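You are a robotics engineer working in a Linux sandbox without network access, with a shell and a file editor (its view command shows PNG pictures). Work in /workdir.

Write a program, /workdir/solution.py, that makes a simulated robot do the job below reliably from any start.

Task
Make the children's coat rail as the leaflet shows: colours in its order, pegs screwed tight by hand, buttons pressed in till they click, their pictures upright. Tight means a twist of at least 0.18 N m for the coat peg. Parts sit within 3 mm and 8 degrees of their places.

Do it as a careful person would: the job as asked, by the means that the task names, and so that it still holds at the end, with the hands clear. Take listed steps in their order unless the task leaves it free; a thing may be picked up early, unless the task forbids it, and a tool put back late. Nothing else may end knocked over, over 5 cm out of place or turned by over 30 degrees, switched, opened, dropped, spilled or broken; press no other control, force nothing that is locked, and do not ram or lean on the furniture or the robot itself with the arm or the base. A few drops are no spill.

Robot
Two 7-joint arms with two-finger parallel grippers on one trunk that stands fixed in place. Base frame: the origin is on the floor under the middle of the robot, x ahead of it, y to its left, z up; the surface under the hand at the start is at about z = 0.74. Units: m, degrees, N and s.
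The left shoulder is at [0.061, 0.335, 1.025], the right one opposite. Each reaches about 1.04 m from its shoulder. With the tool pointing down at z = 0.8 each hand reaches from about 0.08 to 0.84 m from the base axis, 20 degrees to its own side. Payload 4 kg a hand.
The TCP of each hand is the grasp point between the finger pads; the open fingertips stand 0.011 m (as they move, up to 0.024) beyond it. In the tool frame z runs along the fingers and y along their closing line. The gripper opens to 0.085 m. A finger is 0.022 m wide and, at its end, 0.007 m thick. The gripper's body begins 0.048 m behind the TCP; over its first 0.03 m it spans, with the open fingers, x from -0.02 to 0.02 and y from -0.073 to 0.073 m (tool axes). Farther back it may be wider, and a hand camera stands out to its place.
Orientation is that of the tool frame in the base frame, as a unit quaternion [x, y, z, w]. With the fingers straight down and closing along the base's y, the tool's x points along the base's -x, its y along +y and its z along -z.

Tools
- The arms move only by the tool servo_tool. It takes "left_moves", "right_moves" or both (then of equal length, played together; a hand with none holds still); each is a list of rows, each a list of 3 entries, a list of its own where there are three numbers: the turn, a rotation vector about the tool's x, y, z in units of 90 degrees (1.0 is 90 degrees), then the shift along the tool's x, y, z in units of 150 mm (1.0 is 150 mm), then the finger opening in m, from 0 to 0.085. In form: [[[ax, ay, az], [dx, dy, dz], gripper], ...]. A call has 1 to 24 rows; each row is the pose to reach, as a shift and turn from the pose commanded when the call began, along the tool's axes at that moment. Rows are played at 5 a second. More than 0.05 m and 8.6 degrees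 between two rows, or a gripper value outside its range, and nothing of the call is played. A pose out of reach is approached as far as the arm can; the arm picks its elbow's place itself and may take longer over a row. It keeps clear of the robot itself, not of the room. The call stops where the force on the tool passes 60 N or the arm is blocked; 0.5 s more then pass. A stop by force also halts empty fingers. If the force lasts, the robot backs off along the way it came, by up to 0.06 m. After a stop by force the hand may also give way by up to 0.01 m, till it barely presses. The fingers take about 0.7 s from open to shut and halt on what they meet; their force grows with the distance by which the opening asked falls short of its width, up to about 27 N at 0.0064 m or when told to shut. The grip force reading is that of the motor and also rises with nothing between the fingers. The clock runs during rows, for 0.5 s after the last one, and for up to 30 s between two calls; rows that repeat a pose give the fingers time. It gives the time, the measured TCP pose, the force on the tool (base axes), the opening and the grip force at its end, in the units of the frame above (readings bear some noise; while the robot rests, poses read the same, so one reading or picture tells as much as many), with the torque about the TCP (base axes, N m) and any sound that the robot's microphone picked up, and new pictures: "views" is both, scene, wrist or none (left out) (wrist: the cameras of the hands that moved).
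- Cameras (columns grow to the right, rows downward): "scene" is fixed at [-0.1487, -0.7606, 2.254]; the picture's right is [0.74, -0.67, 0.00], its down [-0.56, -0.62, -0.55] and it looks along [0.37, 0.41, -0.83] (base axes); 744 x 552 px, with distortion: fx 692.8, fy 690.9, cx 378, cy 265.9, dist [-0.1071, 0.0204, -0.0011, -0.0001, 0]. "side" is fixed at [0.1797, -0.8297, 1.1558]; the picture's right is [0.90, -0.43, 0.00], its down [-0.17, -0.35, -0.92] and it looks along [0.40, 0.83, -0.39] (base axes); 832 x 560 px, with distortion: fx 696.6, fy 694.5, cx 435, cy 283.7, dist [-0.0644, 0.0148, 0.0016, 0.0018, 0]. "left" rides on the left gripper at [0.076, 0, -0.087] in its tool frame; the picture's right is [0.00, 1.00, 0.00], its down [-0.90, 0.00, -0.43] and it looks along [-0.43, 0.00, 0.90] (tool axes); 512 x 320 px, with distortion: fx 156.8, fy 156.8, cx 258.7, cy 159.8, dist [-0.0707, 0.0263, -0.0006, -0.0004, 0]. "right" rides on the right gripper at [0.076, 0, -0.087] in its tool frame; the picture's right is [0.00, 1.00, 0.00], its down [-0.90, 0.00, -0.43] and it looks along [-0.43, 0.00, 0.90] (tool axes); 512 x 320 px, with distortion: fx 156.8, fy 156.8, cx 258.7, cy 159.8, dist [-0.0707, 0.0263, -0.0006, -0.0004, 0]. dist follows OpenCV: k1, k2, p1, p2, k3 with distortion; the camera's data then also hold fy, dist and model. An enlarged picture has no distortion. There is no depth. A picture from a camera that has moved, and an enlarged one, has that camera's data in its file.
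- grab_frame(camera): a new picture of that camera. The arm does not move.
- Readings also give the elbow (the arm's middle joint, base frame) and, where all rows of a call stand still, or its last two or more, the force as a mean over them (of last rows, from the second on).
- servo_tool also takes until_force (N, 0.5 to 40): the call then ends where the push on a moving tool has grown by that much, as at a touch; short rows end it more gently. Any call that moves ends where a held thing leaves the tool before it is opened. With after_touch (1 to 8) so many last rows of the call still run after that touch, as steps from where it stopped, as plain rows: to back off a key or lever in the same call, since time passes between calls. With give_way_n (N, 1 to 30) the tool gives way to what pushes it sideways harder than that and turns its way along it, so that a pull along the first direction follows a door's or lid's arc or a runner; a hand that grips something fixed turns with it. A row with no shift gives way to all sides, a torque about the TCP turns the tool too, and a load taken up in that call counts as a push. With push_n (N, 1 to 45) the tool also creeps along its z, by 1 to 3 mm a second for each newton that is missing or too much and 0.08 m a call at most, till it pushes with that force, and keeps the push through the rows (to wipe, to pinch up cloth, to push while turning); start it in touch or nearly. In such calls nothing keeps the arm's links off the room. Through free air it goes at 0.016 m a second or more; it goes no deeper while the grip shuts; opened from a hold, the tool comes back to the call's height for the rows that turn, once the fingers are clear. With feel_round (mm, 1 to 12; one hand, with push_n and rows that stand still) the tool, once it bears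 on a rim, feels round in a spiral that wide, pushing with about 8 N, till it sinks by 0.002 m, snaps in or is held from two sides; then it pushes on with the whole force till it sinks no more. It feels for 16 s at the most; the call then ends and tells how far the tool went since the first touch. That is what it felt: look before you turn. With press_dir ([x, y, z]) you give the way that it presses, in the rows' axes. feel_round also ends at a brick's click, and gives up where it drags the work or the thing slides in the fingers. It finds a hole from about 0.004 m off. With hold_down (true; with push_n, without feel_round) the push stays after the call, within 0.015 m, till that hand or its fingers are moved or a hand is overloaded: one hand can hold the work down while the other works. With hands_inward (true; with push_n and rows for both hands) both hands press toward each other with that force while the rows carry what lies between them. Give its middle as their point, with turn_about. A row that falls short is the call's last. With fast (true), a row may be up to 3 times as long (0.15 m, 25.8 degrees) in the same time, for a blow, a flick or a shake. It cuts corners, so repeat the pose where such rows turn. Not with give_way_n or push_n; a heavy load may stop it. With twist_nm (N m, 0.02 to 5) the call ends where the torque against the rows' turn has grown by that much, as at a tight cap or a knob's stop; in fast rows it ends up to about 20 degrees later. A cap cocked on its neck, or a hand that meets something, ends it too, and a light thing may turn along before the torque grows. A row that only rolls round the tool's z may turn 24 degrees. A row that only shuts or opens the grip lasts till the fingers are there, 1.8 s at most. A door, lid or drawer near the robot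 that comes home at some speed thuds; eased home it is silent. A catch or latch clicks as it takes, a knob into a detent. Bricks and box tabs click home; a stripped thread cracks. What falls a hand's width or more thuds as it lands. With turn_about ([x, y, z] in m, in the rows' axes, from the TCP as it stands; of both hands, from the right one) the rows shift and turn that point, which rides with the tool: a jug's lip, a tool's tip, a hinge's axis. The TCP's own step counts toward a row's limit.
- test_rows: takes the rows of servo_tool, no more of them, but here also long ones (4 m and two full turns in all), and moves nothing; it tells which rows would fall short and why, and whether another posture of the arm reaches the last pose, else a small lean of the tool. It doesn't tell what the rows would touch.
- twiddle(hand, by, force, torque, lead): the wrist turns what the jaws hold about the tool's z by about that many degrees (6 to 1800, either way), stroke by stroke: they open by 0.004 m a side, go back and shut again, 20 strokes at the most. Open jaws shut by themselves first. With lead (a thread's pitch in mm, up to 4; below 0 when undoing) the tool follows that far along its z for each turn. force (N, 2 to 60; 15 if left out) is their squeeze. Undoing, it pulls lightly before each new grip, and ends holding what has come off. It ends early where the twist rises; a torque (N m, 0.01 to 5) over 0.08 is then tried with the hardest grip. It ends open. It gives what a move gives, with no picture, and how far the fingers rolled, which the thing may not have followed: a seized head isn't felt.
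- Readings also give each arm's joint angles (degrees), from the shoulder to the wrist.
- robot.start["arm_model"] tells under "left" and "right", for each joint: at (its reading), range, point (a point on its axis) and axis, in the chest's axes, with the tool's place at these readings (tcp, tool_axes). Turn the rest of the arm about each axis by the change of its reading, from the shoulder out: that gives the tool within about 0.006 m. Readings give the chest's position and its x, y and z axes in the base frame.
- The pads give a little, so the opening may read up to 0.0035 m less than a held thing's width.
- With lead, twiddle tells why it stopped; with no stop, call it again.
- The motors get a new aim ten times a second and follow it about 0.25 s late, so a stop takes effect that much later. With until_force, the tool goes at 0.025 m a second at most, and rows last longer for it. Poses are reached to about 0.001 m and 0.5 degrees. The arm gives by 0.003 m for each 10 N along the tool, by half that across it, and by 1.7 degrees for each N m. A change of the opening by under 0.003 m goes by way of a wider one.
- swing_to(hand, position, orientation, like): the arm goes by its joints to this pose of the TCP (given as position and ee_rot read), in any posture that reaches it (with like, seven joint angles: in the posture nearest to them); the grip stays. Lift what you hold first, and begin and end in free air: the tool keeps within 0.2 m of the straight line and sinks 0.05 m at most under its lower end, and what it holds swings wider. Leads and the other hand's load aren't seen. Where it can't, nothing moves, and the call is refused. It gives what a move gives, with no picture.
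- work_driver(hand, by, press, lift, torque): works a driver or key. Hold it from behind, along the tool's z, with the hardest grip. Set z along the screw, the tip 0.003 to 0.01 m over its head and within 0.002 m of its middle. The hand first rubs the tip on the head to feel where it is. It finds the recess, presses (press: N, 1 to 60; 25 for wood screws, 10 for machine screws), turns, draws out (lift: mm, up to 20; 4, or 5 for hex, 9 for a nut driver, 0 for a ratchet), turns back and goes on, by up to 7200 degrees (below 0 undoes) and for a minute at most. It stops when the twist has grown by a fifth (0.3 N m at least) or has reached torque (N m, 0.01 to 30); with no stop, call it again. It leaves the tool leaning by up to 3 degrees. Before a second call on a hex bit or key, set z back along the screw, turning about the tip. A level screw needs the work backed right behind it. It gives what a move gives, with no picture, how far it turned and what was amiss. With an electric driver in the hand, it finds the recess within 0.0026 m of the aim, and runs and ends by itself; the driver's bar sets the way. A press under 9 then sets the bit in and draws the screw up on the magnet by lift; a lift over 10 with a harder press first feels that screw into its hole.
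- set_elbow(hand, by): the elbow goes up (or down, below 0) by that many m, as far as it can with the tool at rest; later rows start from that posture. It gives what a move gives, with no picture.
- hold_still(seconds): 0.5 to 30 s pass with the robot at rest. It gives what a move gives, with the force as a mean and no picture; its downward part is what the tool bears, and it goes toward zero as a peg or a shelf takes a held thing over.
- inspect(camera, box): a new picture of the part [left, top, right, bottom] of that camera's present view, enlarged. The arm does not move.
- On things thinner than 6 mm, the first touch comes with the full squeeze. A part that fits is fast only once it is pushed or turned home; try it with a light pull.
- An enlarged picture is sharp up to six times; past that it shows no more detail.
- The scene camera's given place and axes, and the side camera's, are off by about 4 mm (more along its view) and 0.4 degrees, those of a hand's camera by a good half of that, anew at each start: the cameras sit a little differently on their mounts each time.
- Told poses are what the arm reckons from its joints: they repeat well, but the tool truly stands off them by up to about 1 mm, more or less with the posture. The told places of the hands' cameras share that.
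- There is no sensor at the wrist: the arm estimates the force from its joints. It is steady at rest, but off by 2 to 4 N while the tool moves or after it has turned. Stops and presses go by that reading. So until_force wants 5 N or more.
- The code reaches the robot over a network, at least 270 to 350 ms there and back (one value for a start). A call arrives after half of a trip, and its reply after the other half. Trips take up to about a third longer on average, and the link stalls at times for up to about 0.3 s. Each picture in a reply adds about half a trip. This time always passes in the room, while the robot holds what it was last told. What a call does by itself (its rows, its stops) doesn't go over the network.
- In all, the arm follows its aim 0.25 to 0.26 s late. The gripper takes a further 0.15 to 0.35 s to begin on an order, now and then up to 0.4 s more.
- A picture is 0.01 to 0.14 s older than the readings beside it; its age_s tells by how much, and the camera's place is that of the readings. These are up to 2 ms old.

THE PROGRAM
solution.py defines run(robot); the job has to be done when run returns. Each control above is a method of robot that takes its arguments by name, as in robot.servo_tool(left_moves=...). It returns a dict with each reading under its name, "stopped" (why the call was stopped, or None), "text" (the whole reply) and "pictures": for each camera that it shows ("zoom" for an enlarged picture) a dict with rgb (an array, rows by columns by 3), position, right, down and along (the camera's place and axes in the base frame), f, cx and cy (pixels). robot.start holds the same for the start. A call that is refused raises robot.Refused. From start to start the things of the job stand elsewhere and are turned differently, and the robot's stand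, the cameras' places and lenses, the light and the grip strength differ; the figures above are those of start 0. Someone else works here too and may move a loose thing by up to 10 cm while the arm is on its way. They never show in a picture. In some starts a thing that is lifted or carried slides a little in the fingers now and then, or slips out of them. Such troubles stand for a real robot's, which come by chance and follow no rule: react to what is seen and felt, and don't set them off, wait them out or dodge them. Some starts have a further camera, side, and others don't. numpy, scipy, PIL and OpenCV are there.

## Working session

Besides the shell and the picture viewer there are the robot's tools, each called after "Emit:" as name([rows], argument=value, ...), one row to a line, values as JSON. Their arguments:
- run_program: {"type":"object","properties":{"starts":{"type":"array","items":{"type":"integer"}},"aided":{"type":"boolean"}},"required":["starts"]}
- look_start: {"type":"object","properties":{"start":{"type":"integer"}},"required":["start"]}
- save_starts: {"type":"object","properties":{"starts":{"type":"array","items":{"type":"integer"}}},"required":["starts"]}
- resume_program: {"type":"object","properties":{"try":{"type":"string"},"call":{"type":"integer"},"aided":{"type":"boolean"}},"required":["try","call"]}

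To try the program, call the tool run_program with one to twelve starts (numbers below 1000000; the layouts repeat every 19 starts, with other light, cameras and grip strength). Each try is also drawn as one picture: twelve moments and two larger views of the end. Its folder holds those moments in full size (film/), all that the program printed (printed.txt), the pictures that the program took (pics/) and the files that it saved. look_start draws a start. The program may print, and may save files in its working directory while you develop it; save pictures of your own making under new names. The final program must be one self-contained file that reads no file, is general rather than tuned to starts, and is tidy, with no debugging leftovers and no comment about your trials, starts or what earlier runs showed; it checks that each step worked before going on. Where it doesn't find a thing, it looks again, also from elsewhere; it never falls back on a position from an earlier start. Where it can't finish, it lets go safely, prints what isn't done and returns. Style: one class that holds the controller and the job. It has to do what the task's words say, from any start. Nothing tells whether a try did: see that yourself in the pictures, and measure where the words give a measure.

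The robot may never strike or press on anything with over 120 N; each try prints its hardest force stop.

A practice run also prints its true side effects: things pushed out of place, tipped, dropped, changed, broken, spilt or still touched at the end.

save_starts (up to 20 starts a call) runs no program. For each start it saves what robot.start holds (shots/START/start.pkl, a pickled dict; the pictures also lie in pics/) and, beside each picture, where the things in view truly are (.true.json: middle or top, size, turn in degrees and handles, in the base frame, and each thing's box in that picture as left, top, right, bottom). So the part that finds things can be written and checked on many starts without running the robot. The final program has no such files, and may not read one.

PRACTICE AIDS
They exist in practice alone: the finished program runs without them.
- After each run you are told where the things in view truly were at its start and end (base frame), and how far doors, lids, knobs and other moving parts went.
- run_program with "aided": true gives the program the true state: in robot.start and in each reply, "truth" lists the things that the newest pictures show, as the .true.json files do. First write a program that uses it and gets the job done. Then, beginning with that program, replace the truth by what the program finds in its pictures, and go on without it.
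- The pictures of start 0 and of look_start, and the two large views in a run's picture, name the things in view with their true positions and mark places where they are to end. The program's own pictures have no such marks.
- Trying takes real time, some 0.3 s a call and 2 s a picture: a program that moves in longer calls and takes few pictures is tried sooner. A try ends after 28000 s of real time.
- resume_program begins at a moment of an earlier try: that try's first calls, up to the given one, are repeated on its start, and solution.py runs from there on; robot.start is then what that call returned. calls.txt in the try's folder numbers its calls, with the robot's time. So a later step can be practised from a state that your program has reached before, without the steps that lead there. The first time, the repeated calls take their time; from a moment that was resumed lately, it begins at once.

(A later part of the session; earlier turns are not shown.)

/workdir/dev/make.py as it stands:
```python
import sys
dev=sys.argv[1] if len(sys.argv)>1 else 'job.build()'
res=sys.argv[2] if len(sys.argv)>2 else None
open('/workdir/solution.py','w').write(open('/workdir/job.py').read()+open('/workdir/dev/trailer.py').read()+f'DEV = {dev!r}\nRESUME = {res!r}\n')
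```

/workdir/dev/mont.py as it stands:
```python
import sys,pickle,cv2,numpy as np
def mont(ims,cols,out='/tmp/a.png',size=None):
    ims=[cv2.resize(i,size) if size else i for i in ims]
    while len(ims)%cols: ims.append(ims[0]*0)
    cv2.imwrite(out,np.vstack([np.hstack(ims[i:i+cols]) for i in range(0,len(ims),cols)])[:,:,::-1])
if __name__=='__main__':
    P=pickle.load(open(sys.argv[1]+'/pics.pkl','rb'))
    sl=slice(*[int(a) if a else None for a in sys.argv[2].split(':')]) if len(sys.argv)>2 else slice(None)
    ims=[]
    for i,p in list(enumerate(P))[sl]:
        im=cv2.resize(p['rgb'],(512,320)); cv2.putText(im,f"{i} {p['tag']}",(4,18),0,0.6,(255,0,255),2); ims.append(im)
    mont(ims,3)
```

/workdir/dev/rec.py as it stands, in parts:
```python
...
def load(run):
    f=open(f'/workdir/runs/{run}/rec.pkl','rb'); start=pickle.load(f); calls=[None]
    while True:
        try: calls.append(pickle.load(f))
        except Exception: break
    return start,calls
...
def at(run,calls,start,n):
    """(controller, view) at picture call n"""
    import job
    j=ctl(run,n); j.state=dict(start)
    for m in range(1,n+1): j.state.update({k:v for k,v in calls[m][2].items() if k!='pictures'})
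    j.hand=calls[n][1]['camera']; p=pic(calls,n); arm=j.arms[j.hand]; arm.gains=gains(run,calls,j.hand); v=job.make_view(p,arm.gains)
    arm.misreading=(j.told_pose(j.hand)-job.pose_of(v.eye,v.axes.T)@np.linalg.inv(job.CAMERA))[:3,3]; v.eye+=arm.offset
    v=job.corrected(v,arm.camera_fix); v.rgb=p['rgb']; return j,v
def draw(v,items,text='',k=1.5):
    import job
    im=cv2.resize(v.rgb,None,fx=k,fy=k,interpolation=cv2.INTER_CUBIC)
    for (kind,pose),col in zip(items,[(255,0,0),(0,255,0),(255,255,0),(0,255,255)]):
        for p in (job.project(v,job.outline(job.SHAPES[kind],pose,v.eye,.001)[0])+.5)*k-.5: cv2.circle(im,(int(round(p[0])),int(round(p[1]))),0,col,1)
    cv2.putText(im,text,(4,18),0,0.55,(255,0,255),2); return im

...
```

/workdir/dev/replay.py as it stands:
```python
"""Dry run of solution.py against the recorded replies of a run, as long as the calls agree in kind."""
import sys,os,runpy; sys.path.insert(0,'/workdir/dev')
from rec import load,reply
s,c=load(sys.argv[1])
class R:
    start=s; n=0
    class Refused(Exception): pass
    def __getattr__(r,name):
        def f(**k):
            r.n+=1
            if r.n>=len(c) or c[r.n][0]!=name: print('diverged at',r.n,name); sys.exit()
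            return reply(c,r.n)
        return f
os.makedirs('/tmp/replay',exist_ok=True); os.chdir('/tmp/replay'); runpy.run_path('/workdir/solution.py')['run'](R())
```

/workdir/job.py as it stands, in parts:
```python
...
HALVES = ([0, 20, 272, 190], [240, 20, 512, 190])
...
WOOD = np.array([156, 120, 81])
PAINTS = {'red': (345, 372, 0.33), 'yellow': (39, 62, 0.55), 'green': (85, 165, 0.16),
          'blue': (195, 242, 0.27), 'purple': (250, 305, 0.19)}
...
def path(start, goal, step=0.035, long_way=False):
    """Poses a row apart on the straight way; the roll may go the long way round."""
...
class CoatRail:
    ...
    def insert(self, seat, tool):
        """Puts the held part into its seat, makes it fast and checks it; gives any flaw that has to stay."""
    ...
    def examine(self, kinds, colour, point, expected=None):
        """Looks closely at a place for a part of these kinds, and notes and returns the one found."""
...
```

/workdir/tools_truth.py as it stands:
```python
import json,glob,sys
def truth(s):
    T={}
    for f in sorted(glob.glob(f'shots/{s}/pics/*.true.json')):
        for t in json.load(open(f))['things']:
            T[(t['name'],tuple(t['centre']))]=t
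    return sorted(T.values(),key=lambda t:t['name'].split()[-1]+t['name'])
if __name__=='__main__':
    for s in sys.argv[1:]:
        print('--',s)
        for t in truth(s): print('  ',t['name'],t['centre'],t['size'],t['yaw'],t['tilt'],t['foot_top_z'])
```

View /tmp/a.png

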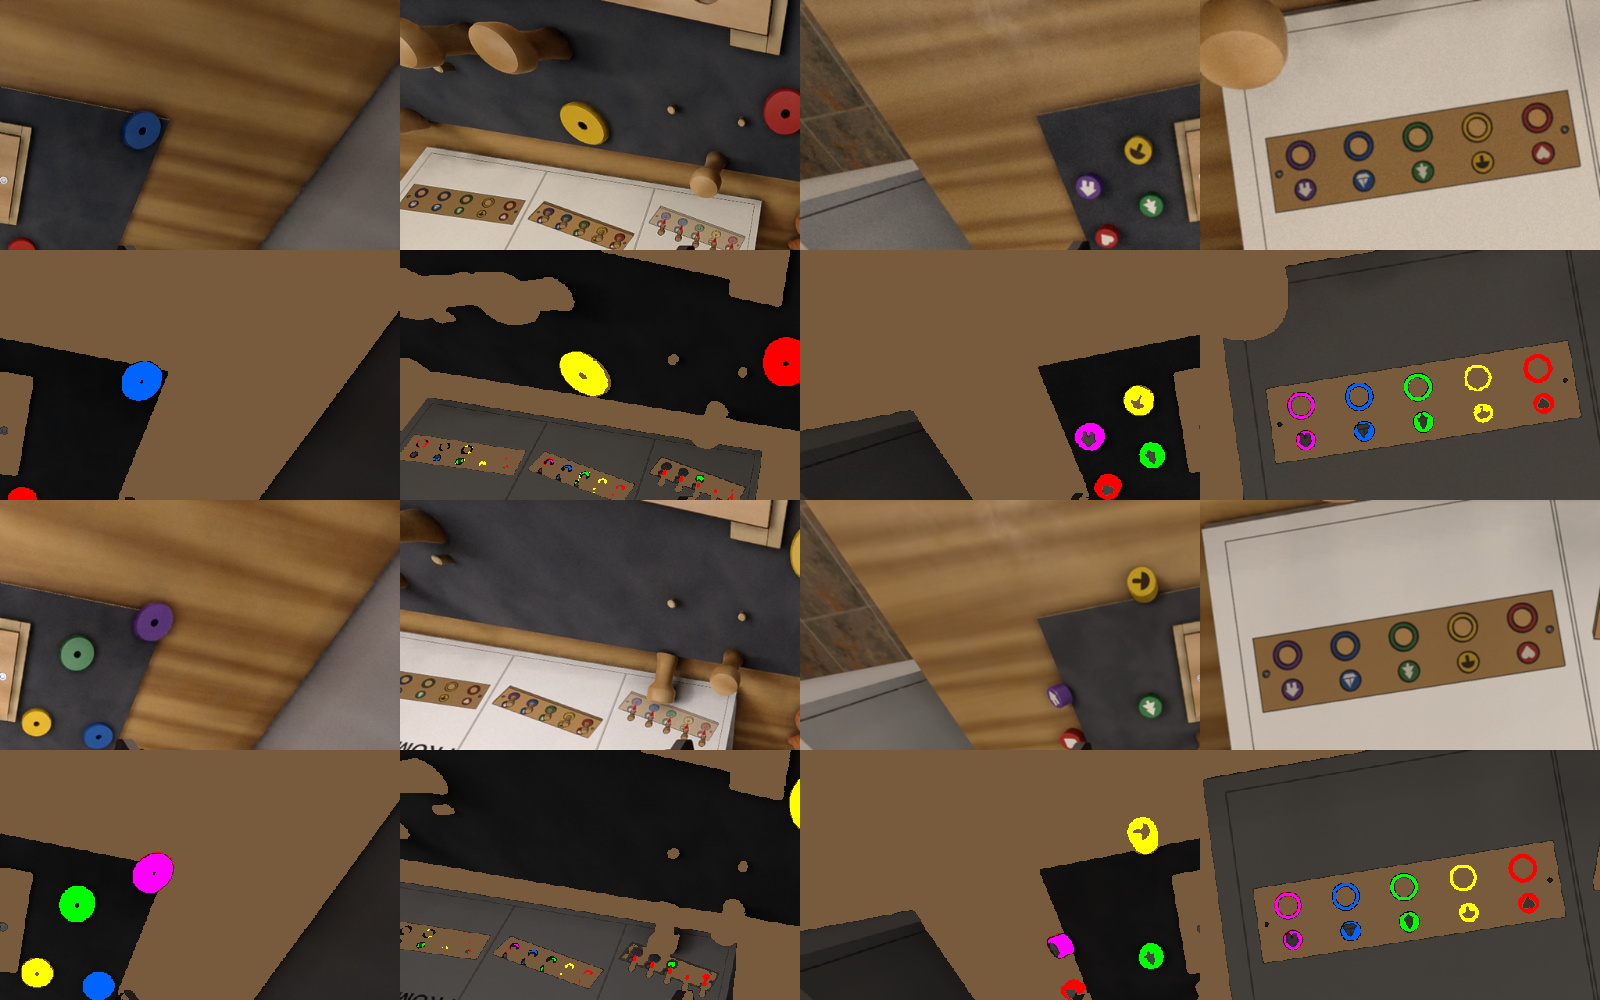

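```bash
cd /workdir; export OMP_NUM_THREADS=1; python3 - <<'E'
import sys; sys.path.insert(0,'dev')
from rec import *; from job import *; import job
for run in '011_start0 011_start4 011_start16 013_start2 013_start7 013_start9'.split():
    s,c=load(run)
    ns=[n for n in range(1,140) if c[n][0]=='inspect' and c[n][1]['box'] in [list(h) for h in HALVES]][:12]
    out=[]
    for n in ns:
        j,v=at(run,c,s,n); hsv=cv2.cvtColor(cv2.GaussianBlur(np.float32(v.rgb*j.arms[j.hand].gains),(0,0),.7)/255,cv2.COLOR_RGB2HSV)
        m=cv2.dilate(np.uint8(sum(v.colours.values())>0),np.ones((9,9),np.uint8))==0
        big=cv2.erode(v.wood,np.ones((9,9),np.uint8))>0
        out.append(np.percentile(hsv[...,0][big&m],[50,99.5]))
    print(run,np.max(out,0), np.min(out,0))
E
python3 dev/t_exam.py 011_start0 011_start16 013_start2 013_start7 013_start9 2>&1 | tail -50
```

```text
011_start0 [33.0388 38.2082] [31.229  34.2885]
011_start4 [32.4166 36.8186] [31.1073 34.3313]
011_start16 [32.6044 35.9775] [30.7802 33.9721]
013_start2 [32.6697 36.4815] [30.5025 34.123 ]
013_start7 [32.736  38.6077] [31.2385 34.9688]
013_start9 [32.9147 37.0671] [30.8271 34.6326]
011_start0 418 purple collar collar tilt 21 21 score 0.79 dist 0.24
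011_start0 422 purple collar collar tilt 21 21 score 0.75 dist 0.23
011_start0 424 purple collar collar tilt 21 21 score 0.75 dist 0.15
011_start16 82 yellow mushroom button button tilt 26 23 score 0.6 dist 0.35
011_start16 86 MISSED green collar 0.38
011_start16 87 MISSED blue collar 0.18
011_start16 90 red heart button button tilt 0 0 score 0.59 dist 0.38
011_start16 92 purple house button button tilt 34 34 score 0.8 dist 0.34
011_start16 145 coat peg peg tilt 47 48 score 0.81 dist 0.29
011_start16 190 yellow mushroom button button tilt 26 27 score 0.73 dist 0.23
011_start16 194 yellow mushroom button button tilt 26 25 score 0.74 dist 0.23
011_start16 196 yellow mushroom button button tilt 26 26 score 0.74 dist 0.16
011_start16 276 purple house button button tilt 34 34 score 0.83 dist 0.23
011_start16 281 purple house button button tilt 34 34 score 0.84 dist 0.23
011_start16 283 purple house button button tilt 34 33 score 0.81 dist 0.16
011_start16 459 coat peg peg tilt 47 47 score 0.8 dist 0.24
011_start16 461 coat peg peg tilt 47 47 score 0.78 dist 0.23
011_start16 465 coat peg peg tilt 47 47 score 0.85 dist 0.23
011_start16 467 coat peg peg tilt 47 58 score 0.7 dist 0.16
011_start16 472 coat peg peg tilt 47 46 score 0.8 dist 0.23
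011_start16 473 MISSED coat peg 0.45
011_start16 476 coat peg peg tilt 47 46 score 0.81 dist 0.24
011_start16 479 coat peg peg tilt 47 46 score 0.85 dist 0.24
011_start16 480 MISSED coat peg 0.36
011_start16 482 coat peg peg tilt 47 46 score 0.85 dist 0.24
011_start16 484 coat peg peg tilt 47 46 score 0.8 dist 0.17
013_start2 84 MISSED yellow collar 0.21
013_start2 101 red heart button button tilt 29 29 score 0.8 dist 0.29
013_start2 102 blue boat button button tilt 35 35 score 0.77 dist 0.28
013_start7 92 MISSED red collar 0.24
013_start7 93 yellow collar collar tilt 0 0 score 0.58 dist 0.47
013_start7 218 green collar collar tilt 26 27 score 0.83 dist 0.28
013_start7 223 green collar collar tilt 26 29 score 0.8 dist 0.25
013_start7 228 green collar collar tilt 26 28 score 0.86 dist 0.23
013_start7 230 green collar collar tilt 26 27 score 0.83 dist 0.16
013_start9 88 MISSED blue collar 0.43
013_start9 112 blue collar collar tilt 20 27 score 0.73 dist 0.35
013_start9 114 yellow collar collar tilt 0 0 score 0.5 dist 0.44
013_start9 219 green collar collar tilt 28 29 score 0.84 dist 0.28
013_start9 224 green collar collar tilt 28 29 score 0.78 dist 0.25
013_start9 229 green collar collar tilt 28 29 score 0.83 dist 0.23
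013_start9 231 green collar collar tilt 28 28 score 0.85 dist 0.16
013_start9 267 coat peg peg tilt 85 85 score 0.86 dist 0.24
013_start9 277 coat peg peg tilt 85 86 score 0.54 dist 0.25
013_start9 280 coat peg peg tilt 85 86 score 0.53 dist 0.25
013_start9 282 coat peg peg tilt 85 86 score 0.54 dist 0.17
button 83 [0.51 0.7  0.76 0.82 0.87]
collar 73 [0.5  0.71 0.81 0.86 0.9 ]
peg 92 [0.53 0.74 0.83 0.89 0.95]
none 46 [0.11 0.2  0.27 0.45 0.87]
```

```bash
cd /workdir; export OMP_NUM_THREADS=1; python3 dev/make.py 'job.build()'; (python3 dev/replay.py 011_start4 | tail -3; grep -c . /tmp/replay/log.txt; tail -3 /tmp/replay/log.txt | cut -c1-200) & python3 dev/mock.py 0 2 16 | tail -5; wait
```

```text
diverged at 100 servo_tool
38
  97   112.6 examine_dowel right [0.7352 0.0735 0.755 ] -> None cpu0.1
  98   112.6 examine_dowel right [ 0.692  -0.1676  0.755 ] -> None cpu0.0
  99   112.6 examine_dowel right [0.6962 0.1198 0.755 ] -> None cpu0.0Traceback (most recent call last):
  File "/workdir/dev/mock.py", line 95, in <module>
    m=Mock(n); t=time.time(); m.build()
  File "/workdir/dev/mock.py", line 37, in __init__
    s.order=list(HUES)
                 ^^^^
NameError: name 'HUES' is not defined
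```

```bash
cd /workdir; export OMP_NUM_THREADS=1; sed -i 's/list(HUES)/list(PAINTS)/' dev/mock.py; (python3 dev/mock.py 0 2 16 | tail -5) & python3 - <<'E'
import sys,re; sys.path.insert(0,'dev')
from rec import *; from job import *; import job
ims=[]
for run,ns in (('013_start9',(267,277,280,282)),('011_start16',(473,480))):
  s,c=load(run)
  for l in open(f'runs/{run}/log.txt'):
        m=re.match(r' *(\d+) +\S+ examine (\w+) \((.*?)\) (\w+) \[(.*?)\]',l)
        if not m or int(m[1]) not in ns: continue
        n=int(m[1]); j,v=at(run,c,s,n); j.parts=[]; j.close_up=lambda *a: v
        point=np.array(m[5].split(),float); p=j.examine(('peg',),None,point)
        ims.append(cv2.resize(draw(v,[(p.kind,p.pose)] if p else [],str(n)),(640,400))); print(l[:200])
mont(ims,2)
E
wait
```

```text
 267   356.8 examine left (peg) None [0.538  0.096  0.7801] -> [None peg <[537.7  96.7 780.3] z[-0.6  -0.8   0.08] b-36.4>?] cpu0.3

 277   388.3 examine left (peg) None [0.5377 0.0967 0.7803] [None peg <[537.4  97.1 780.3] z[-0.6  -0.8   0.08] b-36.5>] -> [None peg <[537.4  97.1 780.3] z[-0.6  -0.8   0.08] b-36.5>] cpu0.3

 280   391.8 examine left (peg) None [0.5374 0.0971 0.7803] [None peg <[537.8  97.2 780.4] z[-0.6  -0.8   0.08] b-36.6>] -> [None peg <[537.8  97.2 780.4] z[-0.6  -0.8   0.08] b-36.6>] cpu0.4

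 282   395.4 examine left (peg) None [0.5378 0.0972 0.7804] [None peg <[537.4  96.4 780.4] z[-0.6  -0.8   0.08] b-36.7>] -> [None peg <[537.4  96.4 780.4] z[-0.6  -0.8   0.08] b-36.7>] cpu0.5

 473   899.8 examine left (peg) None [0.8    0.158  0.7692] -> None cpu0.3

 480   905.9 examine left (peg) None [0.776  0.18   0.7692] -> None cpu0.3

The rail is finished.
## 2 picks 22 calls 277 sim 1277 cpu 22
    HIT -0.0039 [ 0.781 -0.206  0.811] traverse take
The rail is finished.
## 16 picks 21 calls 265 sim 1244 cpu 18
```

View /tmp/a.png

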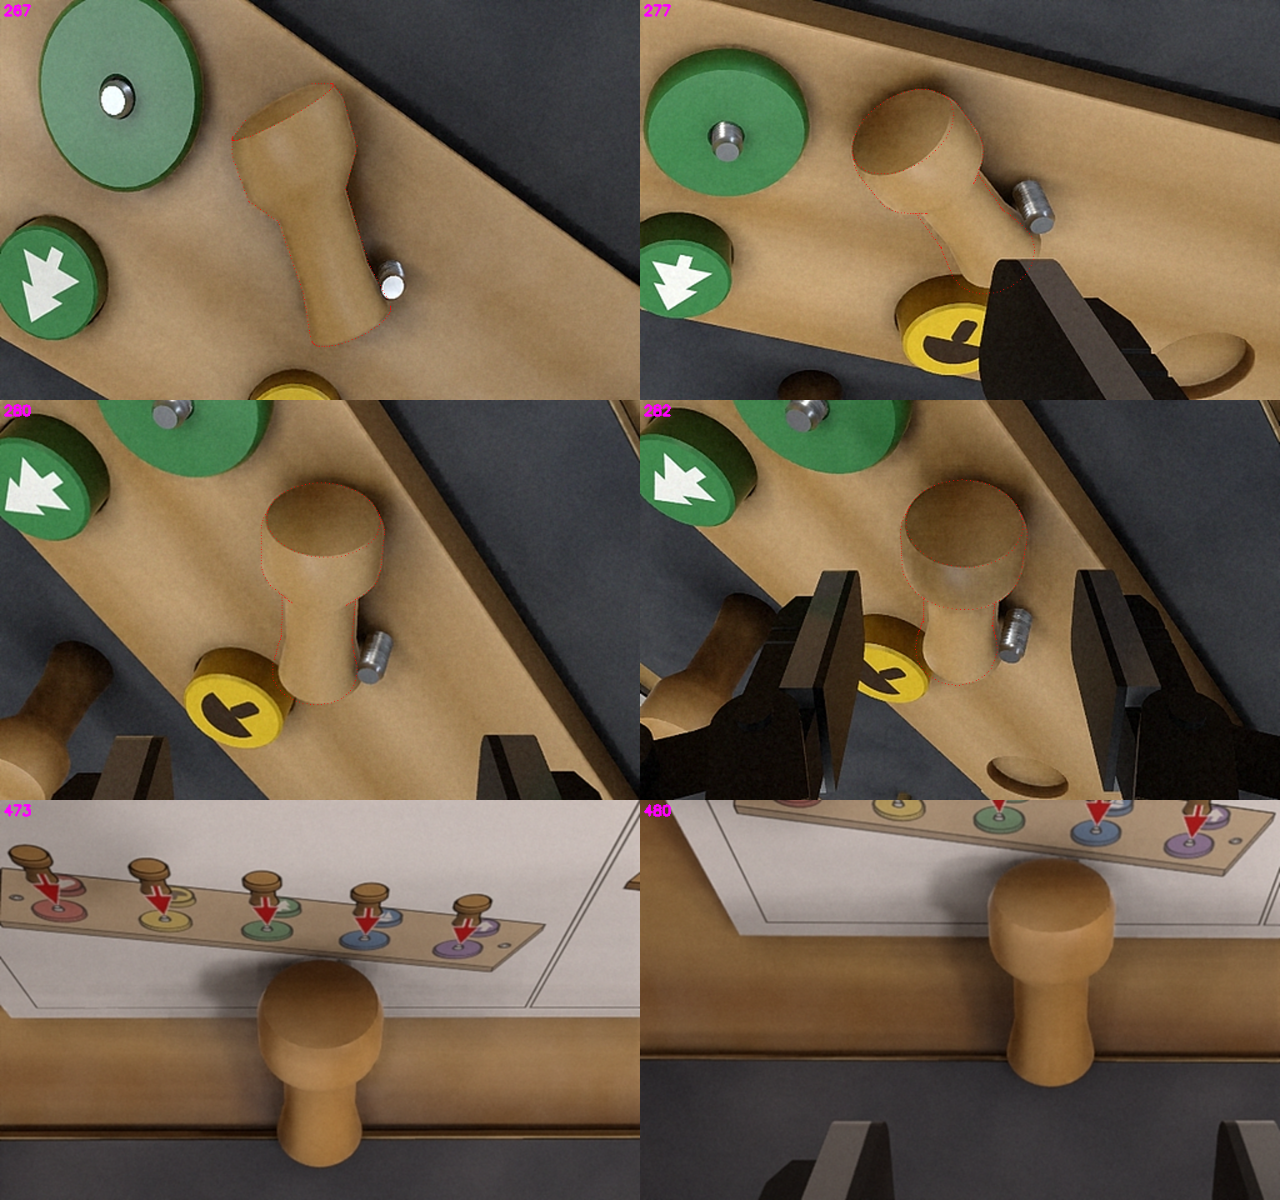

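```bash
cd /workdir; sed -i "s/'yellow': (39, 62, 0.55)/'yellow': (40, 62, 0.55)/" job.py; python3 dev/make.py 'job.build()'; export OMP_NUM_THREADS=1; python3 dev/replay.py 013_start7 | tail -3; grep 'leaflet\|layout' /tmp/replay/log.txt | cut -c1-250
```

```text
diverged at 91 servo_tool
  77   105.1 measure_layout right -> None [-0.105  0.194 -0.399  0.399] (-0.5960,0.6340) (-0.1850,0.2450) <[802.   36.8 740. ] z[0.54 0.   0.84] b0.2> cpu0.7
  79   108.2 read_leaflet right -> None (red,yellow,green,blue,purple) cpu0.0
```

Emit:
run_program(starts=[28,21,26,20,24,33,31,27], aided=true)

```text
start 28: the program ran to its end; ended at 1442 s after 535 calls; force stops 0; side effects: none; picture: runs/014_start28/film.png
truly, at the start (base frame, m): red collar middle [0.38, 0.169, 0.744], turned -112.0 degrees; yellow collar middle [0.509, 0.522, 0.744], turned 81.0 degrees; green collar middle [0.414, 0.04, 0.744], turned 130.0 degrees; blue collar middle [0.449, 0.304, 0.751], turned 11.0 degrees; purple collar middle [0.667, 0.474, 0.744], turned -88.0 degrees; coat peg middle [0.655, 0.236, 0.779], turned 133.0 degrees; red heart button middle [0.633, -0.325, 0.759], turned -65.0 degrees; coat peg middle [0.659, 0.102, 0.779], turned -43.0 degrees; yellow mushroom button middle [0.471, -0.259, 0.759], turned 165.0 degrees; coat peg middle [0.664, -0.005, 0.779], turned -67.0 degrees; green tree button middle [0.593, -0.25, 0.759], turned -80.0 degrees; coat peg middle [0.657, -0.085, 0.779], turned 114.0 degrees; blue boat button middle [0.741, -0.253, 0.759], turned 150.0 degrees; coat peg middle [0.671, -0.151, 0.779], turned -57.0 degrees; purple house button middle [0.561, -0.402, 0.749], turned -143.0 degrees; peg board middle [0.563, 0.035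, 0.765], turned -90.0 degrees
truly, at the end (base frame, m): red collar middle [0.539, 0.211, 0.77], turned -127.0 degrees; yellow collar middle [0.54, 0.123, 0.77], turned 66.0 degrees; green collar middle [0.539, 0.036, 0.77], turned 145.0 degrees; blue collar middle [0.539, -0.053, 0.77], turned 17.0 degrees; purple collar middle [0.54, -0.141, 0.77], turned -103.0 degrees; coat peg middle [0.54, 0.212, 0.804], turned 110.0 degrees; red heart button middle [0.592, 0.212, 0.769], turned -91.0 degrees; coat peg middle [0.54, 0.124, 0.804], turned -53.0 degrees; yellow mushroom button middle [0.592, 0.124, 0.769], turned -89.0 degrees; coat peg middle [0.54, 0.036, 0.804], turned -140.0 degrees; green tree button middle [0.592, 0.036, 0.769], turned -90.0 degrees; coat peg middle [0.54, -0.052, 0.804], turned 103.0 degrees; blue boat button middle [0.592, -0.052, 0.769], turned -90.0 degrees; coat peg middle [0.54, -0.14, 0.804], turned -70.0 degrees; purple house button middle [0.592, -0.14, 0.769], turned -91.0 degrees
The rail is finished.

start 21: the program ran to its end; ended at 1560 s after 615 calls; force stops 0; side effects: none; picture: runs/014_start21/film.png
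truly, at the start (base frame, m): red collar middle [0.723, 0.387, 0.754], turned 51.0 degrees; yellow collar middle [0.622, 0.381, 0.754], turned -127.0 degrees; green collar middle [0.417, 0.153, 0.744], turned -27.0 degrees; blue collar middle [0.681, 0.103, 0.754], turned -18.0 degrees; purple collar middle [0.632, 0.486, 0.744], turned 0.0 degrees; coat peg middle [0.752, 0.254, 0.779], turned -18.0 degrees; red heart button middle [0.644, -0.374, 0.755], turned 149.0 degrees; coat peg middle [0.742, 0.168, 0.779], turned -20.0 degrees; yellow mushroom button middle [0.535, -0.233, 0.759], turned 57.0 degrees; coat peg middle [0.685, -0.073, 0.779], turned 127.0 degrees; green tree button middle [0.605, -0.24, 0.759], turned -99.0 degrees; coat peg middle [0.729, -0.126, 0.779], turned 14.0 degrees; blue boat button middle [0.765, -0.264, 0.756], turned 179.0 degrees; coat peg middle [0.786, -0.206, 0.769], turned 78.0 degrees; purple house button middle [0.572, -0.352, 0.759], turned 23.0 degrees; peg board middle [0.563, 0.035, 0.765], turned -90.0 degrees
truly, at the end (base frame, m): red collar middle [0.539, 0.211, 0.77], turned 51.0 degrees; yellow collar middle [0.54, 0.123, 0.77], turned -141.0 degrees; green collar middle [0.539, 0.035, 0.77], turned -13.0 degrees; blue collar middle [0.539, -0.053, 0.77], turned -33.0 degrees; purple collar middle [0.539, -0.141, 0.77], turned -76.0 degrees; coat peg middle [0.539, 0.211, 0.804], turned 13.0 degrees; red heart button middle [0.591, 0.211, 0.769], turned -91.0 degrees; coat peg middle [0.539, 0.123, 0.804], turned 13.0 degrees; yellow mushroom button middle [0.591, 0.123, 0.769], turned -90.0 degrees; coat peg middle [0.539, 0.035, 0.804], turned 111.0 degrees; green tree button middle [0.591, 0.035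, 0.769], turned -90.0 degrees; coat peg middle [0.539, -0.053, 0.804], turned -47.0 degrees; blue boat button middle [0.591, -0.053, 0.769], turned -90.0 degrees; coat peg middle [0.539, -0.141, 0.804], turned 18.0 degrees; purple house button middle [0.591, -0.141, 0.769], turned -91.0 degrees
purple place, collar: it has slipped out of the fingers
The rail is finished.

start 26: the program ran to its end; ended at 1500 s after 598 calls; force stops 0; side effects: none; picture: runs/014_start26/film.png
truly, at the start (base frame, m): red collar middle [0.677, 0.287, 0.754], turned 122.0 degrees; yellow collar middle [0.727, 0.078, 0.754], turned -150.0 degrees; green collar middle [0.409, 0.045, 0.744], turned 6.0 degrees; blue collar middle [0.476, 0.403, 0.754], turned 81.0 degrees; purple collar middle [0.757, 0.475, 0.744], turned 92.0 degrees; coat peg middle [0.746, 0.218, 0.779], turned 24.0 degrees; red heart button middle [0.633, -0.325, 0.759], turned -65.0 degrees; coat peg middle [0.656, 0.078, 0.779], turned 170.0 degrees; yellow mushroom button middle [0.518, -0.25, 0.759], turned -125.0 degrees; coat peg middle [0.665, 0.006, 0.779], turned 18.0 degrees; green tree button middle [0.593, -0.25, 0.759], turned -80.0 degrees; coat peg middle [0.653, -0.087, 0.779], turned 94.0 degrees; blue boat button middle [0.779, -0.223, 0.749], turned -119.0 degrees; coat peg middle [0.757, -0.115, 0.779], turned 62.0 degrees; purple house button middle [0.553, -0.325, 0.759], turned -110.0 degrees; peg board middle [0.563, 0.035, 0.765], turned -90.0 degrees
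truly, at the end (base frame, m): red collar middle [0.539, 0.211, 0.77], turned 75.0 degrees; yellow collar middle [0.54, 0.124, 0.77], turned -119.0 degrees; green collar middle [0.54, 0.035, 0.77], turned 20.0 degrees; blue collar middle [0.539, -0.053, 0.77], turned 66.0 degrees; purple collar middle [0.54, -0.141, 0.77], turned 76.0 degrees; coat peg middle [0.54, 0.211, 0.804], turned 58.0 degrees; red heart button middle [0.592, 0.211, 0.769], turned -91.0 degrees; coat peg middle [0.539, 0.123, 0.804], turned 157.0 degrees; yellow mushroom button middle [0.591, 0.123, 0.769], turned -89.0 degrees; coat peg middle [0.539, 0.035, 0.804], turned 5.0 degrees; green tree button middle [0.591, 0.035, 0.769], turned -91.0 degrees; coat peg middle [0.539, -0.141, 0.804], turned 130.0 degrees; blue boat button middle [0.591, -0.053, 0.769], turned -91.0 degrees; coat peg middle [0.539, -0.053, 0.804], turned 2.0 degrees; purple house button middle [0.591, -0.141, 0.769], turned -91.0 degrees
The rail is finished.

start 20: the program ran to its end; ended at 1568 s after 634 calls; force stops 0; side effects: none; picture: runs/014_start20/film.png
truly, at the start (base frame, m): red collar middle [0.473, 0.326, 0.744], turned -115.0 degrees; yellow collar middle [0.501, 0.025, 0.752], turned 14.0 degrees; green collar middle [0.582, 0.268, 0.754], turned 104.0 degrees; blue collar middle [0.752, 0.327, 0.754], turned -64.0 degrees; purple collar middle [0.635, 0.409, 0.744], turned -39.0 degrees; coat peg middle [0.78, 0.149, 0.779], turned -62.0 degrees; red heart button middle [0.716, -0.407, 0.759], turned 100.0 degrees; coat peg middle [0.768, 0.094, 0.779], turned -6.0 degrees; yellow mushroom button middle [0.531, -0.376, 0.759], turned 0.0 degrees; coat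 peg middle [0.756, -0.107, 0.779], turned 54.0 degrees; green tree button middle [0.624, -0.353, 0.759], turned -5.0 degrees; coat peg middle [0.797, -0.255, 0.779], turned -113.0 degrees; blue boat button middle [0.717, -0.335, 0.759], turned 71.0 degrees; coat peg middle [0.743, -0.275, 0.779], turned -90.0 degrees; purple house button middle [0.554, -0.482, 0.749], turned -58.0 degrees; peg board middle [0.613, -0.065, 0.765], turned -90.0 degrees
truly, at the end (base frame, m): red collar middle [0.589, 0.112, 0.77], turned -149.0 degrees; yellow collar middle [0.589, 0.024, 0.77], turned 0.0 degrees; green collar middle [0.589, -0.065, 0.77], turned 88.0 degrees; blue collar middle [0.589, -0.152, 0.77], turned -34.0 degrees; purple collar middle [0.589, -0.24, 0.77], turned -24.0 degrees; coat peg middle [0.589, 0.112, 0.804], turned -141.0 degrees; red heart button middle [0.641, 0.112, 0.769], turned -89.0 degrees; coat peg middle [0.589, 0.024, 0.804], turned 24.0 degrees; yellow mushroom button middle [0.641, 0.024, 0.769], turned -92.0 degrees; coat peg middle [0.589, -0.064, 0.804], turned -4.0 degrees; green tree button middle [0.641, -0.064, 0.769], turned -91.0 degrees; coat peg middle [0.589, -0.152, 0.804], turned -169.0 degrees; blue boat button middle [0.641, -0.152, 0.769], turned -90.0 degrees; coat peg middle [0.589, -0.24, 0.804], turned -102.0 degrees; purple house button middle [0.641, -0.24, 0.769], turned -91.0 degrees
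red place, button: it has slipped out of the fingers
yellow place, collar: it is not where it was
green place, peg: it has shifted in the fingers
The rail is finished.

start 24: the program ran to its end; ended at 1534 s after 589 calls; force stops 0; side effects: none; picture: runs/014_start24/film.png
truly, at the start (base frame, m): red collar middle [0.533, 0.363, 0.754], turned -65.0 degrees; yellow collar middle [0.741, 0.334, 0.754], turned -55.0 degrees; green collar middle [0.605, 0.395, 0.754], turned -5.0 degrees; blue collar middle [0.452, 0.468, 0.744], turned -108.0 degrees; purple collar middle [0.678, 0.434, 0.754], turned -136.0 degrees; coat peg middle [0.776, 0.241, 0.779], turned 0.0 degrees; red heart button middle [0.674, -0.344, 0.759], turned -148.0 degrees; coat peg middle [0.769, 0.19, 0.779], turned 56.0 degrees; yellow mushroom button middle [0.512, -0.191, 0.759], turned -142.0 degrees; coat peg middle [0.704, -0.032, 0.779], turned -17.0 degrees; green tree button middle [0.643, -0.25, 0.759], turned -80.0 degrees; coat peg middle [0.728, -0.122, 0.779], turned 1.0 degrees; blue boat button middle [0.718, -0.25, 0.759], turned -50.0 degrees; coat peg middle [0.743, -0.175, 0.779], turned -90.0 degrees; purple house button middle [0.497, -0.27, 0.754], turned 165.0 degrees; peg board middle [0.613, 0.035, 0.765], turned -90.0 degrees
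truly, at the end (base frame, m): red collar middle [0.589, 0.211, 0.77], turned -80.0 degrees; yellow collar middle [0.589, 0.123, 0.77], turned -73.0 degrees; green collar middle [0.589, 0.035, 0.77], turned -65.0 degrees; blue collar middle [0.589, -0.053, 0.77], turned -123.0 degrees; purple collar middle [0.589, -0.141, 0.77], turned -121.0 degrees; coat peg middle [0.589, 0.211, 0.804], turned -10.0 degrees; red heart button middle [0.641, 0.211, 0.769], turned -91.0 degrees; coat peg middle [0.589, 0.123, 0.804], turned 88.0 degrees; yellow mushroom button middle [0.641, 0.123, 0.769], turned -89.0 degrees; coat peg middle [0.589, 0.035, 0.804], turned -73.0 degrees; green tree button middle [0.641, 0.035, 0.769], turned -90.0 degrees; coat peg middle [0.589, -0.053, 0.804], turned -12.0 degrees; blue boat button middle [0.641, -0.053, 0.769], turned -90.0 degrees; coat peg middle [0.589, -0.141, 0.804], turned -150.0 degrees; purple house button middle [0.641, -0.141, 0.769], turned -89.0 degrees
green place, button: it is not where it was
The rail is finished.

start 33: the program ran to its end; ended at 1503 s after 586 calls; force stops 0; side effects: none; picture: runs/014_start33/film.png
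truly, at the start (base frame, m): red collar middle [0.552, 0.375, 0.744], turned 173.0 degrees; yellow collar middle [0.704, 0.305, 0.754], turned -172.0 degrees; green collar middle [0.675, 0.002, 0.754], turned 105.0 degrees; blue collar middle [0.408, -0.012, 0.744], turned -166.0 degrees; purple collar middle [0.671, 0.24, 0.754], turned -9.0 degrees; coat peg middle [0.752, 0.173, 0.779], turned 136.0 degrees; red heart button middle [0.626, -0.506, 0.749], turned 8.0 degrees; coat peg middle [0.741, 0.054, 0.779], turned 122.0 degrees; yellow mushroom button middle [0.47, -0.325, 0.759], turned 122.0 degrees; coat peg middle [0.657, -0.136, 0.779], turned 82.0 degrees; green tree button middle [0.593, -0.35, 0.759], turned -80.0 degrees; coat peg middle [0.664, -0.271, 0.779], turned 145.0 degrees; blue boat button middle [0.651, -0.369, 0.759], turned 7.0 degrees; coat peg middle [0.778, -0.308, 0.769], turned -110.0 degrees; purple house button middle [0.503, -0.434, 0.759], turned 10.0 degrees; peg board middle [0.563, -0.065, 0.765], turned -90.0 degrees
truly, at the end (base frame, m): red collar middle [0.539, 0.112, 0.77], turned 158.0 degrees; yellow collar middle [0.54, 0.023, 0.77], turned -172.0 degrees; green collar middle [0.54, -0.064, 0.77], turned 90.0 degrees; blue collar middle [0.539, -0.152, 0.77], turned -136.0 degrees; purple collar middle [0.539, -0.24, 0.77], turned 6.0 degrees; coat peg middle [0.54, 0.112, 0.804], turned 174.0 degrees; red heart button middle [0.592, 0.112, 0.769], turned -89.0 degrees; coat peg middle [0.54, 0.024, 0.804], turned 177.0 degrees; yellow mushroom button middle [0.592, 0.024, 0.769], turned -89.0 degrees; coat peg middle [0.54, -0.064, 0.804], turned 68.0 degrees; green tree button middle [0.592, -0.064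, 0.769], turned -90.0 degrees; coat peg middle [0.54, -0.152, 0.804], turned 132.0 degrees; blue boat button middle [0.592, -0.152, 0.769], turned -89.0 degrees; coat peg middle [0.539, -0.24, 0.804], turned -165.0 degrees; purple house button middle [0.591, -0.24, 0.769], turned -90.0 degrees
blue place, button: it is not where it was
blue place, peg: it has shifted in the fingers
The rail is finished.

start 31: the program ran to its end; ended at 1860 s after 768 calls; force stops 0; side effects: none; picture: runs/014_start31/film.png
truly, at the start (base frame, m): red collar middle [0.613, 0.343, 0.754], turned -160.0 degrees; yellow collar middle [0.504, 0.162, 0.753], turned -162.0 degrees; green collar middle [0.503, 0.258, 0.753], turned 4.0 degrees; blue collar middle [0.621, 0.509, 0.744], turned -142.0 degrees; purple collar middle [0.731, 0.527, 0.744], turned 135.0 degrees; coat peg middle [0.768, 0.167, 0.779], turned -144.0 degrees; red heart button middle [0.699, -0.407, 0.749], turned -37.0 degrees; coat peg middle [0.73, 0.113, 0.779], turned 34.0 degrees; yellow mushroom button middle [0.487, -0.271, 0.749], turned 15.0 degrees; coat peg middle [0.734, -0.003, 0.779], turned 60.0 degrees; green tree button middle [0.655, -0.235, 0.759], turned -115.0 degrees; coat peg middle [0.745, -0.126, 0.779], turned -62.0 degrees; blue boat button middle [0.697, -0.308, 0.759], turned -163.0 degrees; coat peg middle [0.79, -0.217, 0.779], turned -44.0 degrees; purple house button middle [0.57, -0.397, 0.749], turned -41.0 degrees; peg board middle [0.613, 0.035, 0.765], turned -90.0 degrees
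truly, at the end (base frame, m): red collar middle [0.589, 0.211, 0.77], turned 170.0 degrees; yellow collar middle [0.589, 0.123, 0.77], turned 169.0 degrees; green collar middle [0.589, 0.035, 0.77], turned 17.0 degrees; blue collar middle [0.589, -0.052, 0.77], turned -166.0 degrees; purple collar middle [0.589, -0.141, 0.77], turned 135.0 degrees; coat peg middle [0.589, 0.211, 0.804], turned -124.0 degrees; red heart button middle [0.641, 0.211, 0.769], turned -90.0 degrees; coat peg middle [0.589, 0.123, 0.804], turned 65.0 degrees; yellow mushroom button middle [0.641, 0.123, 0.769], turned -91.0 degrees; coat peg middle [0.589, 0.035, 0.804], turned -4.0 degrees; green tree button middle [0.641, 0.035, 0.769], turned -90.0 degrees; coat peg middle [0.589, -0.053, 0.804], turned 35.0 degrees; blue boat button middle [0.641, -0.053, 0.769], turned -89.0 degrees; coat peg middle [0.589, -0.141, 0.804], turned -92.0 degrees; purple house button middle [0.641, -0.141, 0.769], turned -91.0 degrees
yellow place, button: it is not where it was
purple place, button: it is not where it was
yellow place, collar: it is not where it was
yellow place, collar: it has slipped out of the fingers
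purple place, collar: it has slipped out of the fingers
blue place, peg: it has slipped out of the fingers
The rail is finished.

start 27: the program ran to its end; ended at 1543 s after 607 calls; force stops 0; side effects: none; picture: runs/014_start27/film.png
truly, at the start (base frame, m): red collar middle [0.427, 0.212, 0.744], turned -71.0 degrees; yellow collar middle [0.763, 0.169, 0.754], turned 148.0 degrees; green collar middle [0.47, 0.289, 0.744], turned -128.0 degrees; blue collar middle [0.713, 0.058, 0.754], turned 68.0 degrees; purple collar middle [0.601, 0.465, 0.744], turned -22.0 degrees; coat peg middle [0.771, 0.283, 0.779], turned -160.0 degrees; red heart button middle [0.683, -0.375, 0.759], turned -65.0 degrees; coat peg middle [0.786, 0.095, 0.779], turned -161.0 degrees; yellow mushroom button middle [0.61, -0.341, 0.759], turned 85.0 degrees; coat peg middle [0.8, -0.1, 0.779], turned 114.0 degrees; green tree button middle [0.64, -0.284, 0.759], turned 50.0 degrees; coat peg middle [0.71, -0.119, 0.779], turned -108.0 degrees; blue boat button middle [0.71, -0.315, 0.759], turned 130.0 degrees; coat peg middle [0.72, -0.222, 0.779], turned 62.0 degrees; purple house button middle [0.533, -0.37, 0.759], turned -111.0 degrees; peg board middle [0.613, -0.015, 0.765], turned -90.0 degrees
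truly, at the end (base frame, m): red collar middle [0.59, 0.161, 0.77], turned -100.0 degrees; yellow collar middle [0.59, 0.073, 0.77], turned 177.0 degrees; green collar middle [0.589, -0.015, 0.77], turned -143.0 degrees; blue collar middle [0.589, -0.103, 0.77], turned 99.0 degrees; purple collar middle [0.589, -0.19, 0.77], turned -7.0 degrees; coat peg middle [0.59, 0.161, 0.804], turned -142.0 degrees; red heart button middle [0.642, 0.161, 0.769], turned -90.0 degrees; coat peg middle [0.59, 0.073, 0.804], turned -115.0 degrees; yellow mushroom button middle [0.642, 0.073, 0.769], turned -91.0 degrees; coat peg middle [0.59, -0.015, 0.804], turned 56.0 degrees; green tree button middle [0.642, -0.015, 0.769], turned -90.0 degrees; coat peg middle [0.59, -0.103, 0.804], turned -120.0 degrees; blue boat button middle [0.642, -0.103, 0.769], turned -91.0 degrees; coat peg middle [0.59, -0.191, 0.804], turned 47.0 degrees; purple house button middle [0.642, -0.191, 0.769], turned -91.0 degrees
yellow place, button: it is not where it was
The rail is finished.
```

```bash
cd /workdir; cp job.py dev/job_v4.py; for r in runs/014_*; do echo "== $r"; grep 'RAISED' $r/log.txt | grep -v 'close_in\|measure_grip\|line_up' | cut -c1-120; grep ' screw \| check_seated \| press \| unscrew ' $r/log.txt | awk '{print $3, $(NF-1)}' | sort | uniq -c | tr '\n' ';'; echo; grep ' enter ' $r/log.txt | grep -c 'False -> False\|True -> ' ; grep '\* twiddle' $r/log.txt | grep -v 'torque' | wc -l; done; grep twiddle runs/014_start31/log.txt | cut -c1-200
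```

```text
== runs/014_start20
 155   208.2 mount RAISED it has slipped out of the fingers
 310   456.8 mount RAISED it is not where it was
 542  1078.7 mount RAISED it has shifted in the fingers
     15 check_seated None;      5 screw True;
0
5
== runs/014_start21
 408   635.2 mount RAISED it has slipped out of the fingers
     15 check_seated None;      5 screw True;
0
5
== runs/014_start24
 197   277.4 mount RAISED it is not where it was
     15 check_seated None;      5 screw True;
0
5
== runs/014_start26
     15 check_seated None;      5 screw True;
0
5
== runs/014_start27
 182   248.3 mount RAISED it is not where it was
     15 check_seated None;      5 screw True;
0
5
== runs/014_start28
     15 check_seated None;      5 screw True;
0
5
== runs/014_start31
 189   261.2 mount RAISED it is not where it was
 289   403.9 study RAISED it is not where it was
 289   403.9 mount RAISED it is not where it was
 345   486.1 mount RAISED it is not where it was
 372   566.5 set_down RAISED it has slipped out of the fingers
 372   566.5 mount RAISED it has slipped out of the fingers
 459   718.4 set_down RAISED it has slipped out of the fingers
 459   718.4 mount RAISED it has slipped out of the fingers
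 633  1359.5 mount RAISED it has slipped out of the fingers
     15 check_seated None;      5 screw True;
0
5
== runs/014_start33
 209   288.1 mount RAISED it is not where it was
 495  1112.6 mount RAISED it has shifted in the fingers
     15 check_seated None;      5 screw True;
0
5
 522   816.2    * twiddle  None 790.0000 [-11.  51. -44.  82.  38.  62. 165.] [0.5898 0.2108 0.842 ] 0.0444
 523   876.5    * twiddle he twist at the wrist rose to the torque asked for None 656.0000 [  1.  44. -20.  83.  16.  55.  66.] [0.5893 0.2106 0.8418] 0.0444
 560  1001.1    * twiddle  None 800.0000 [ -2.  55. -48.  75.  41.  67. 167.] [0.5896 0.1232 0.8418] 0.0444
 561  1062.0    * twiddle he twist at the wrist rose to the torque asked for None 630.0000 [ 11.  48. -19.  76.  15.  59.  55.] [0.5897 0.1228 0.8403] 0.0444
 601  1190.4    * twiddle  None 900.0000 [ 41.  56.  16.  54. -14.  72. -72.] [0.5901 0.0348 0.8449] 0.0444
 602  1253.1    * twiddle he twist at the wrist rose to the torque asked for None 550.0000 [ 36.  56.   3.  54.  -1.  71. -32.] [0.5887 0.0355 0.844 ] 0.0444
 722  1527.7    * twiddle  None 790.0000 [ 23.  61. -34.  51.  30.  74. 154.] [ 0.5892 -0.0527  0.8403] 0.0444
 723  1588.9    * twiddle he twist at the wrist rose to the torque asked for None 666.0000 [ 30.  58. -14.  52.  12.  70.  52.] [ 0.5893 -0.0524  0.8399] 0.0444
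 763  1733.0    * twiddle  None 900.0000 [ 29.  46.  18.  77. -15.  59. -53.] [ 0.5901 -0.141   0.8427] 0.0444
 764  1795.7    * twiddle he twist at the wrist rose to the torque asked for None 543.0000 [ 22.  45.   6.  77.  -5.  58. -31.] [ 0.5893 -0.1406  0.841 ] 0.0444
```

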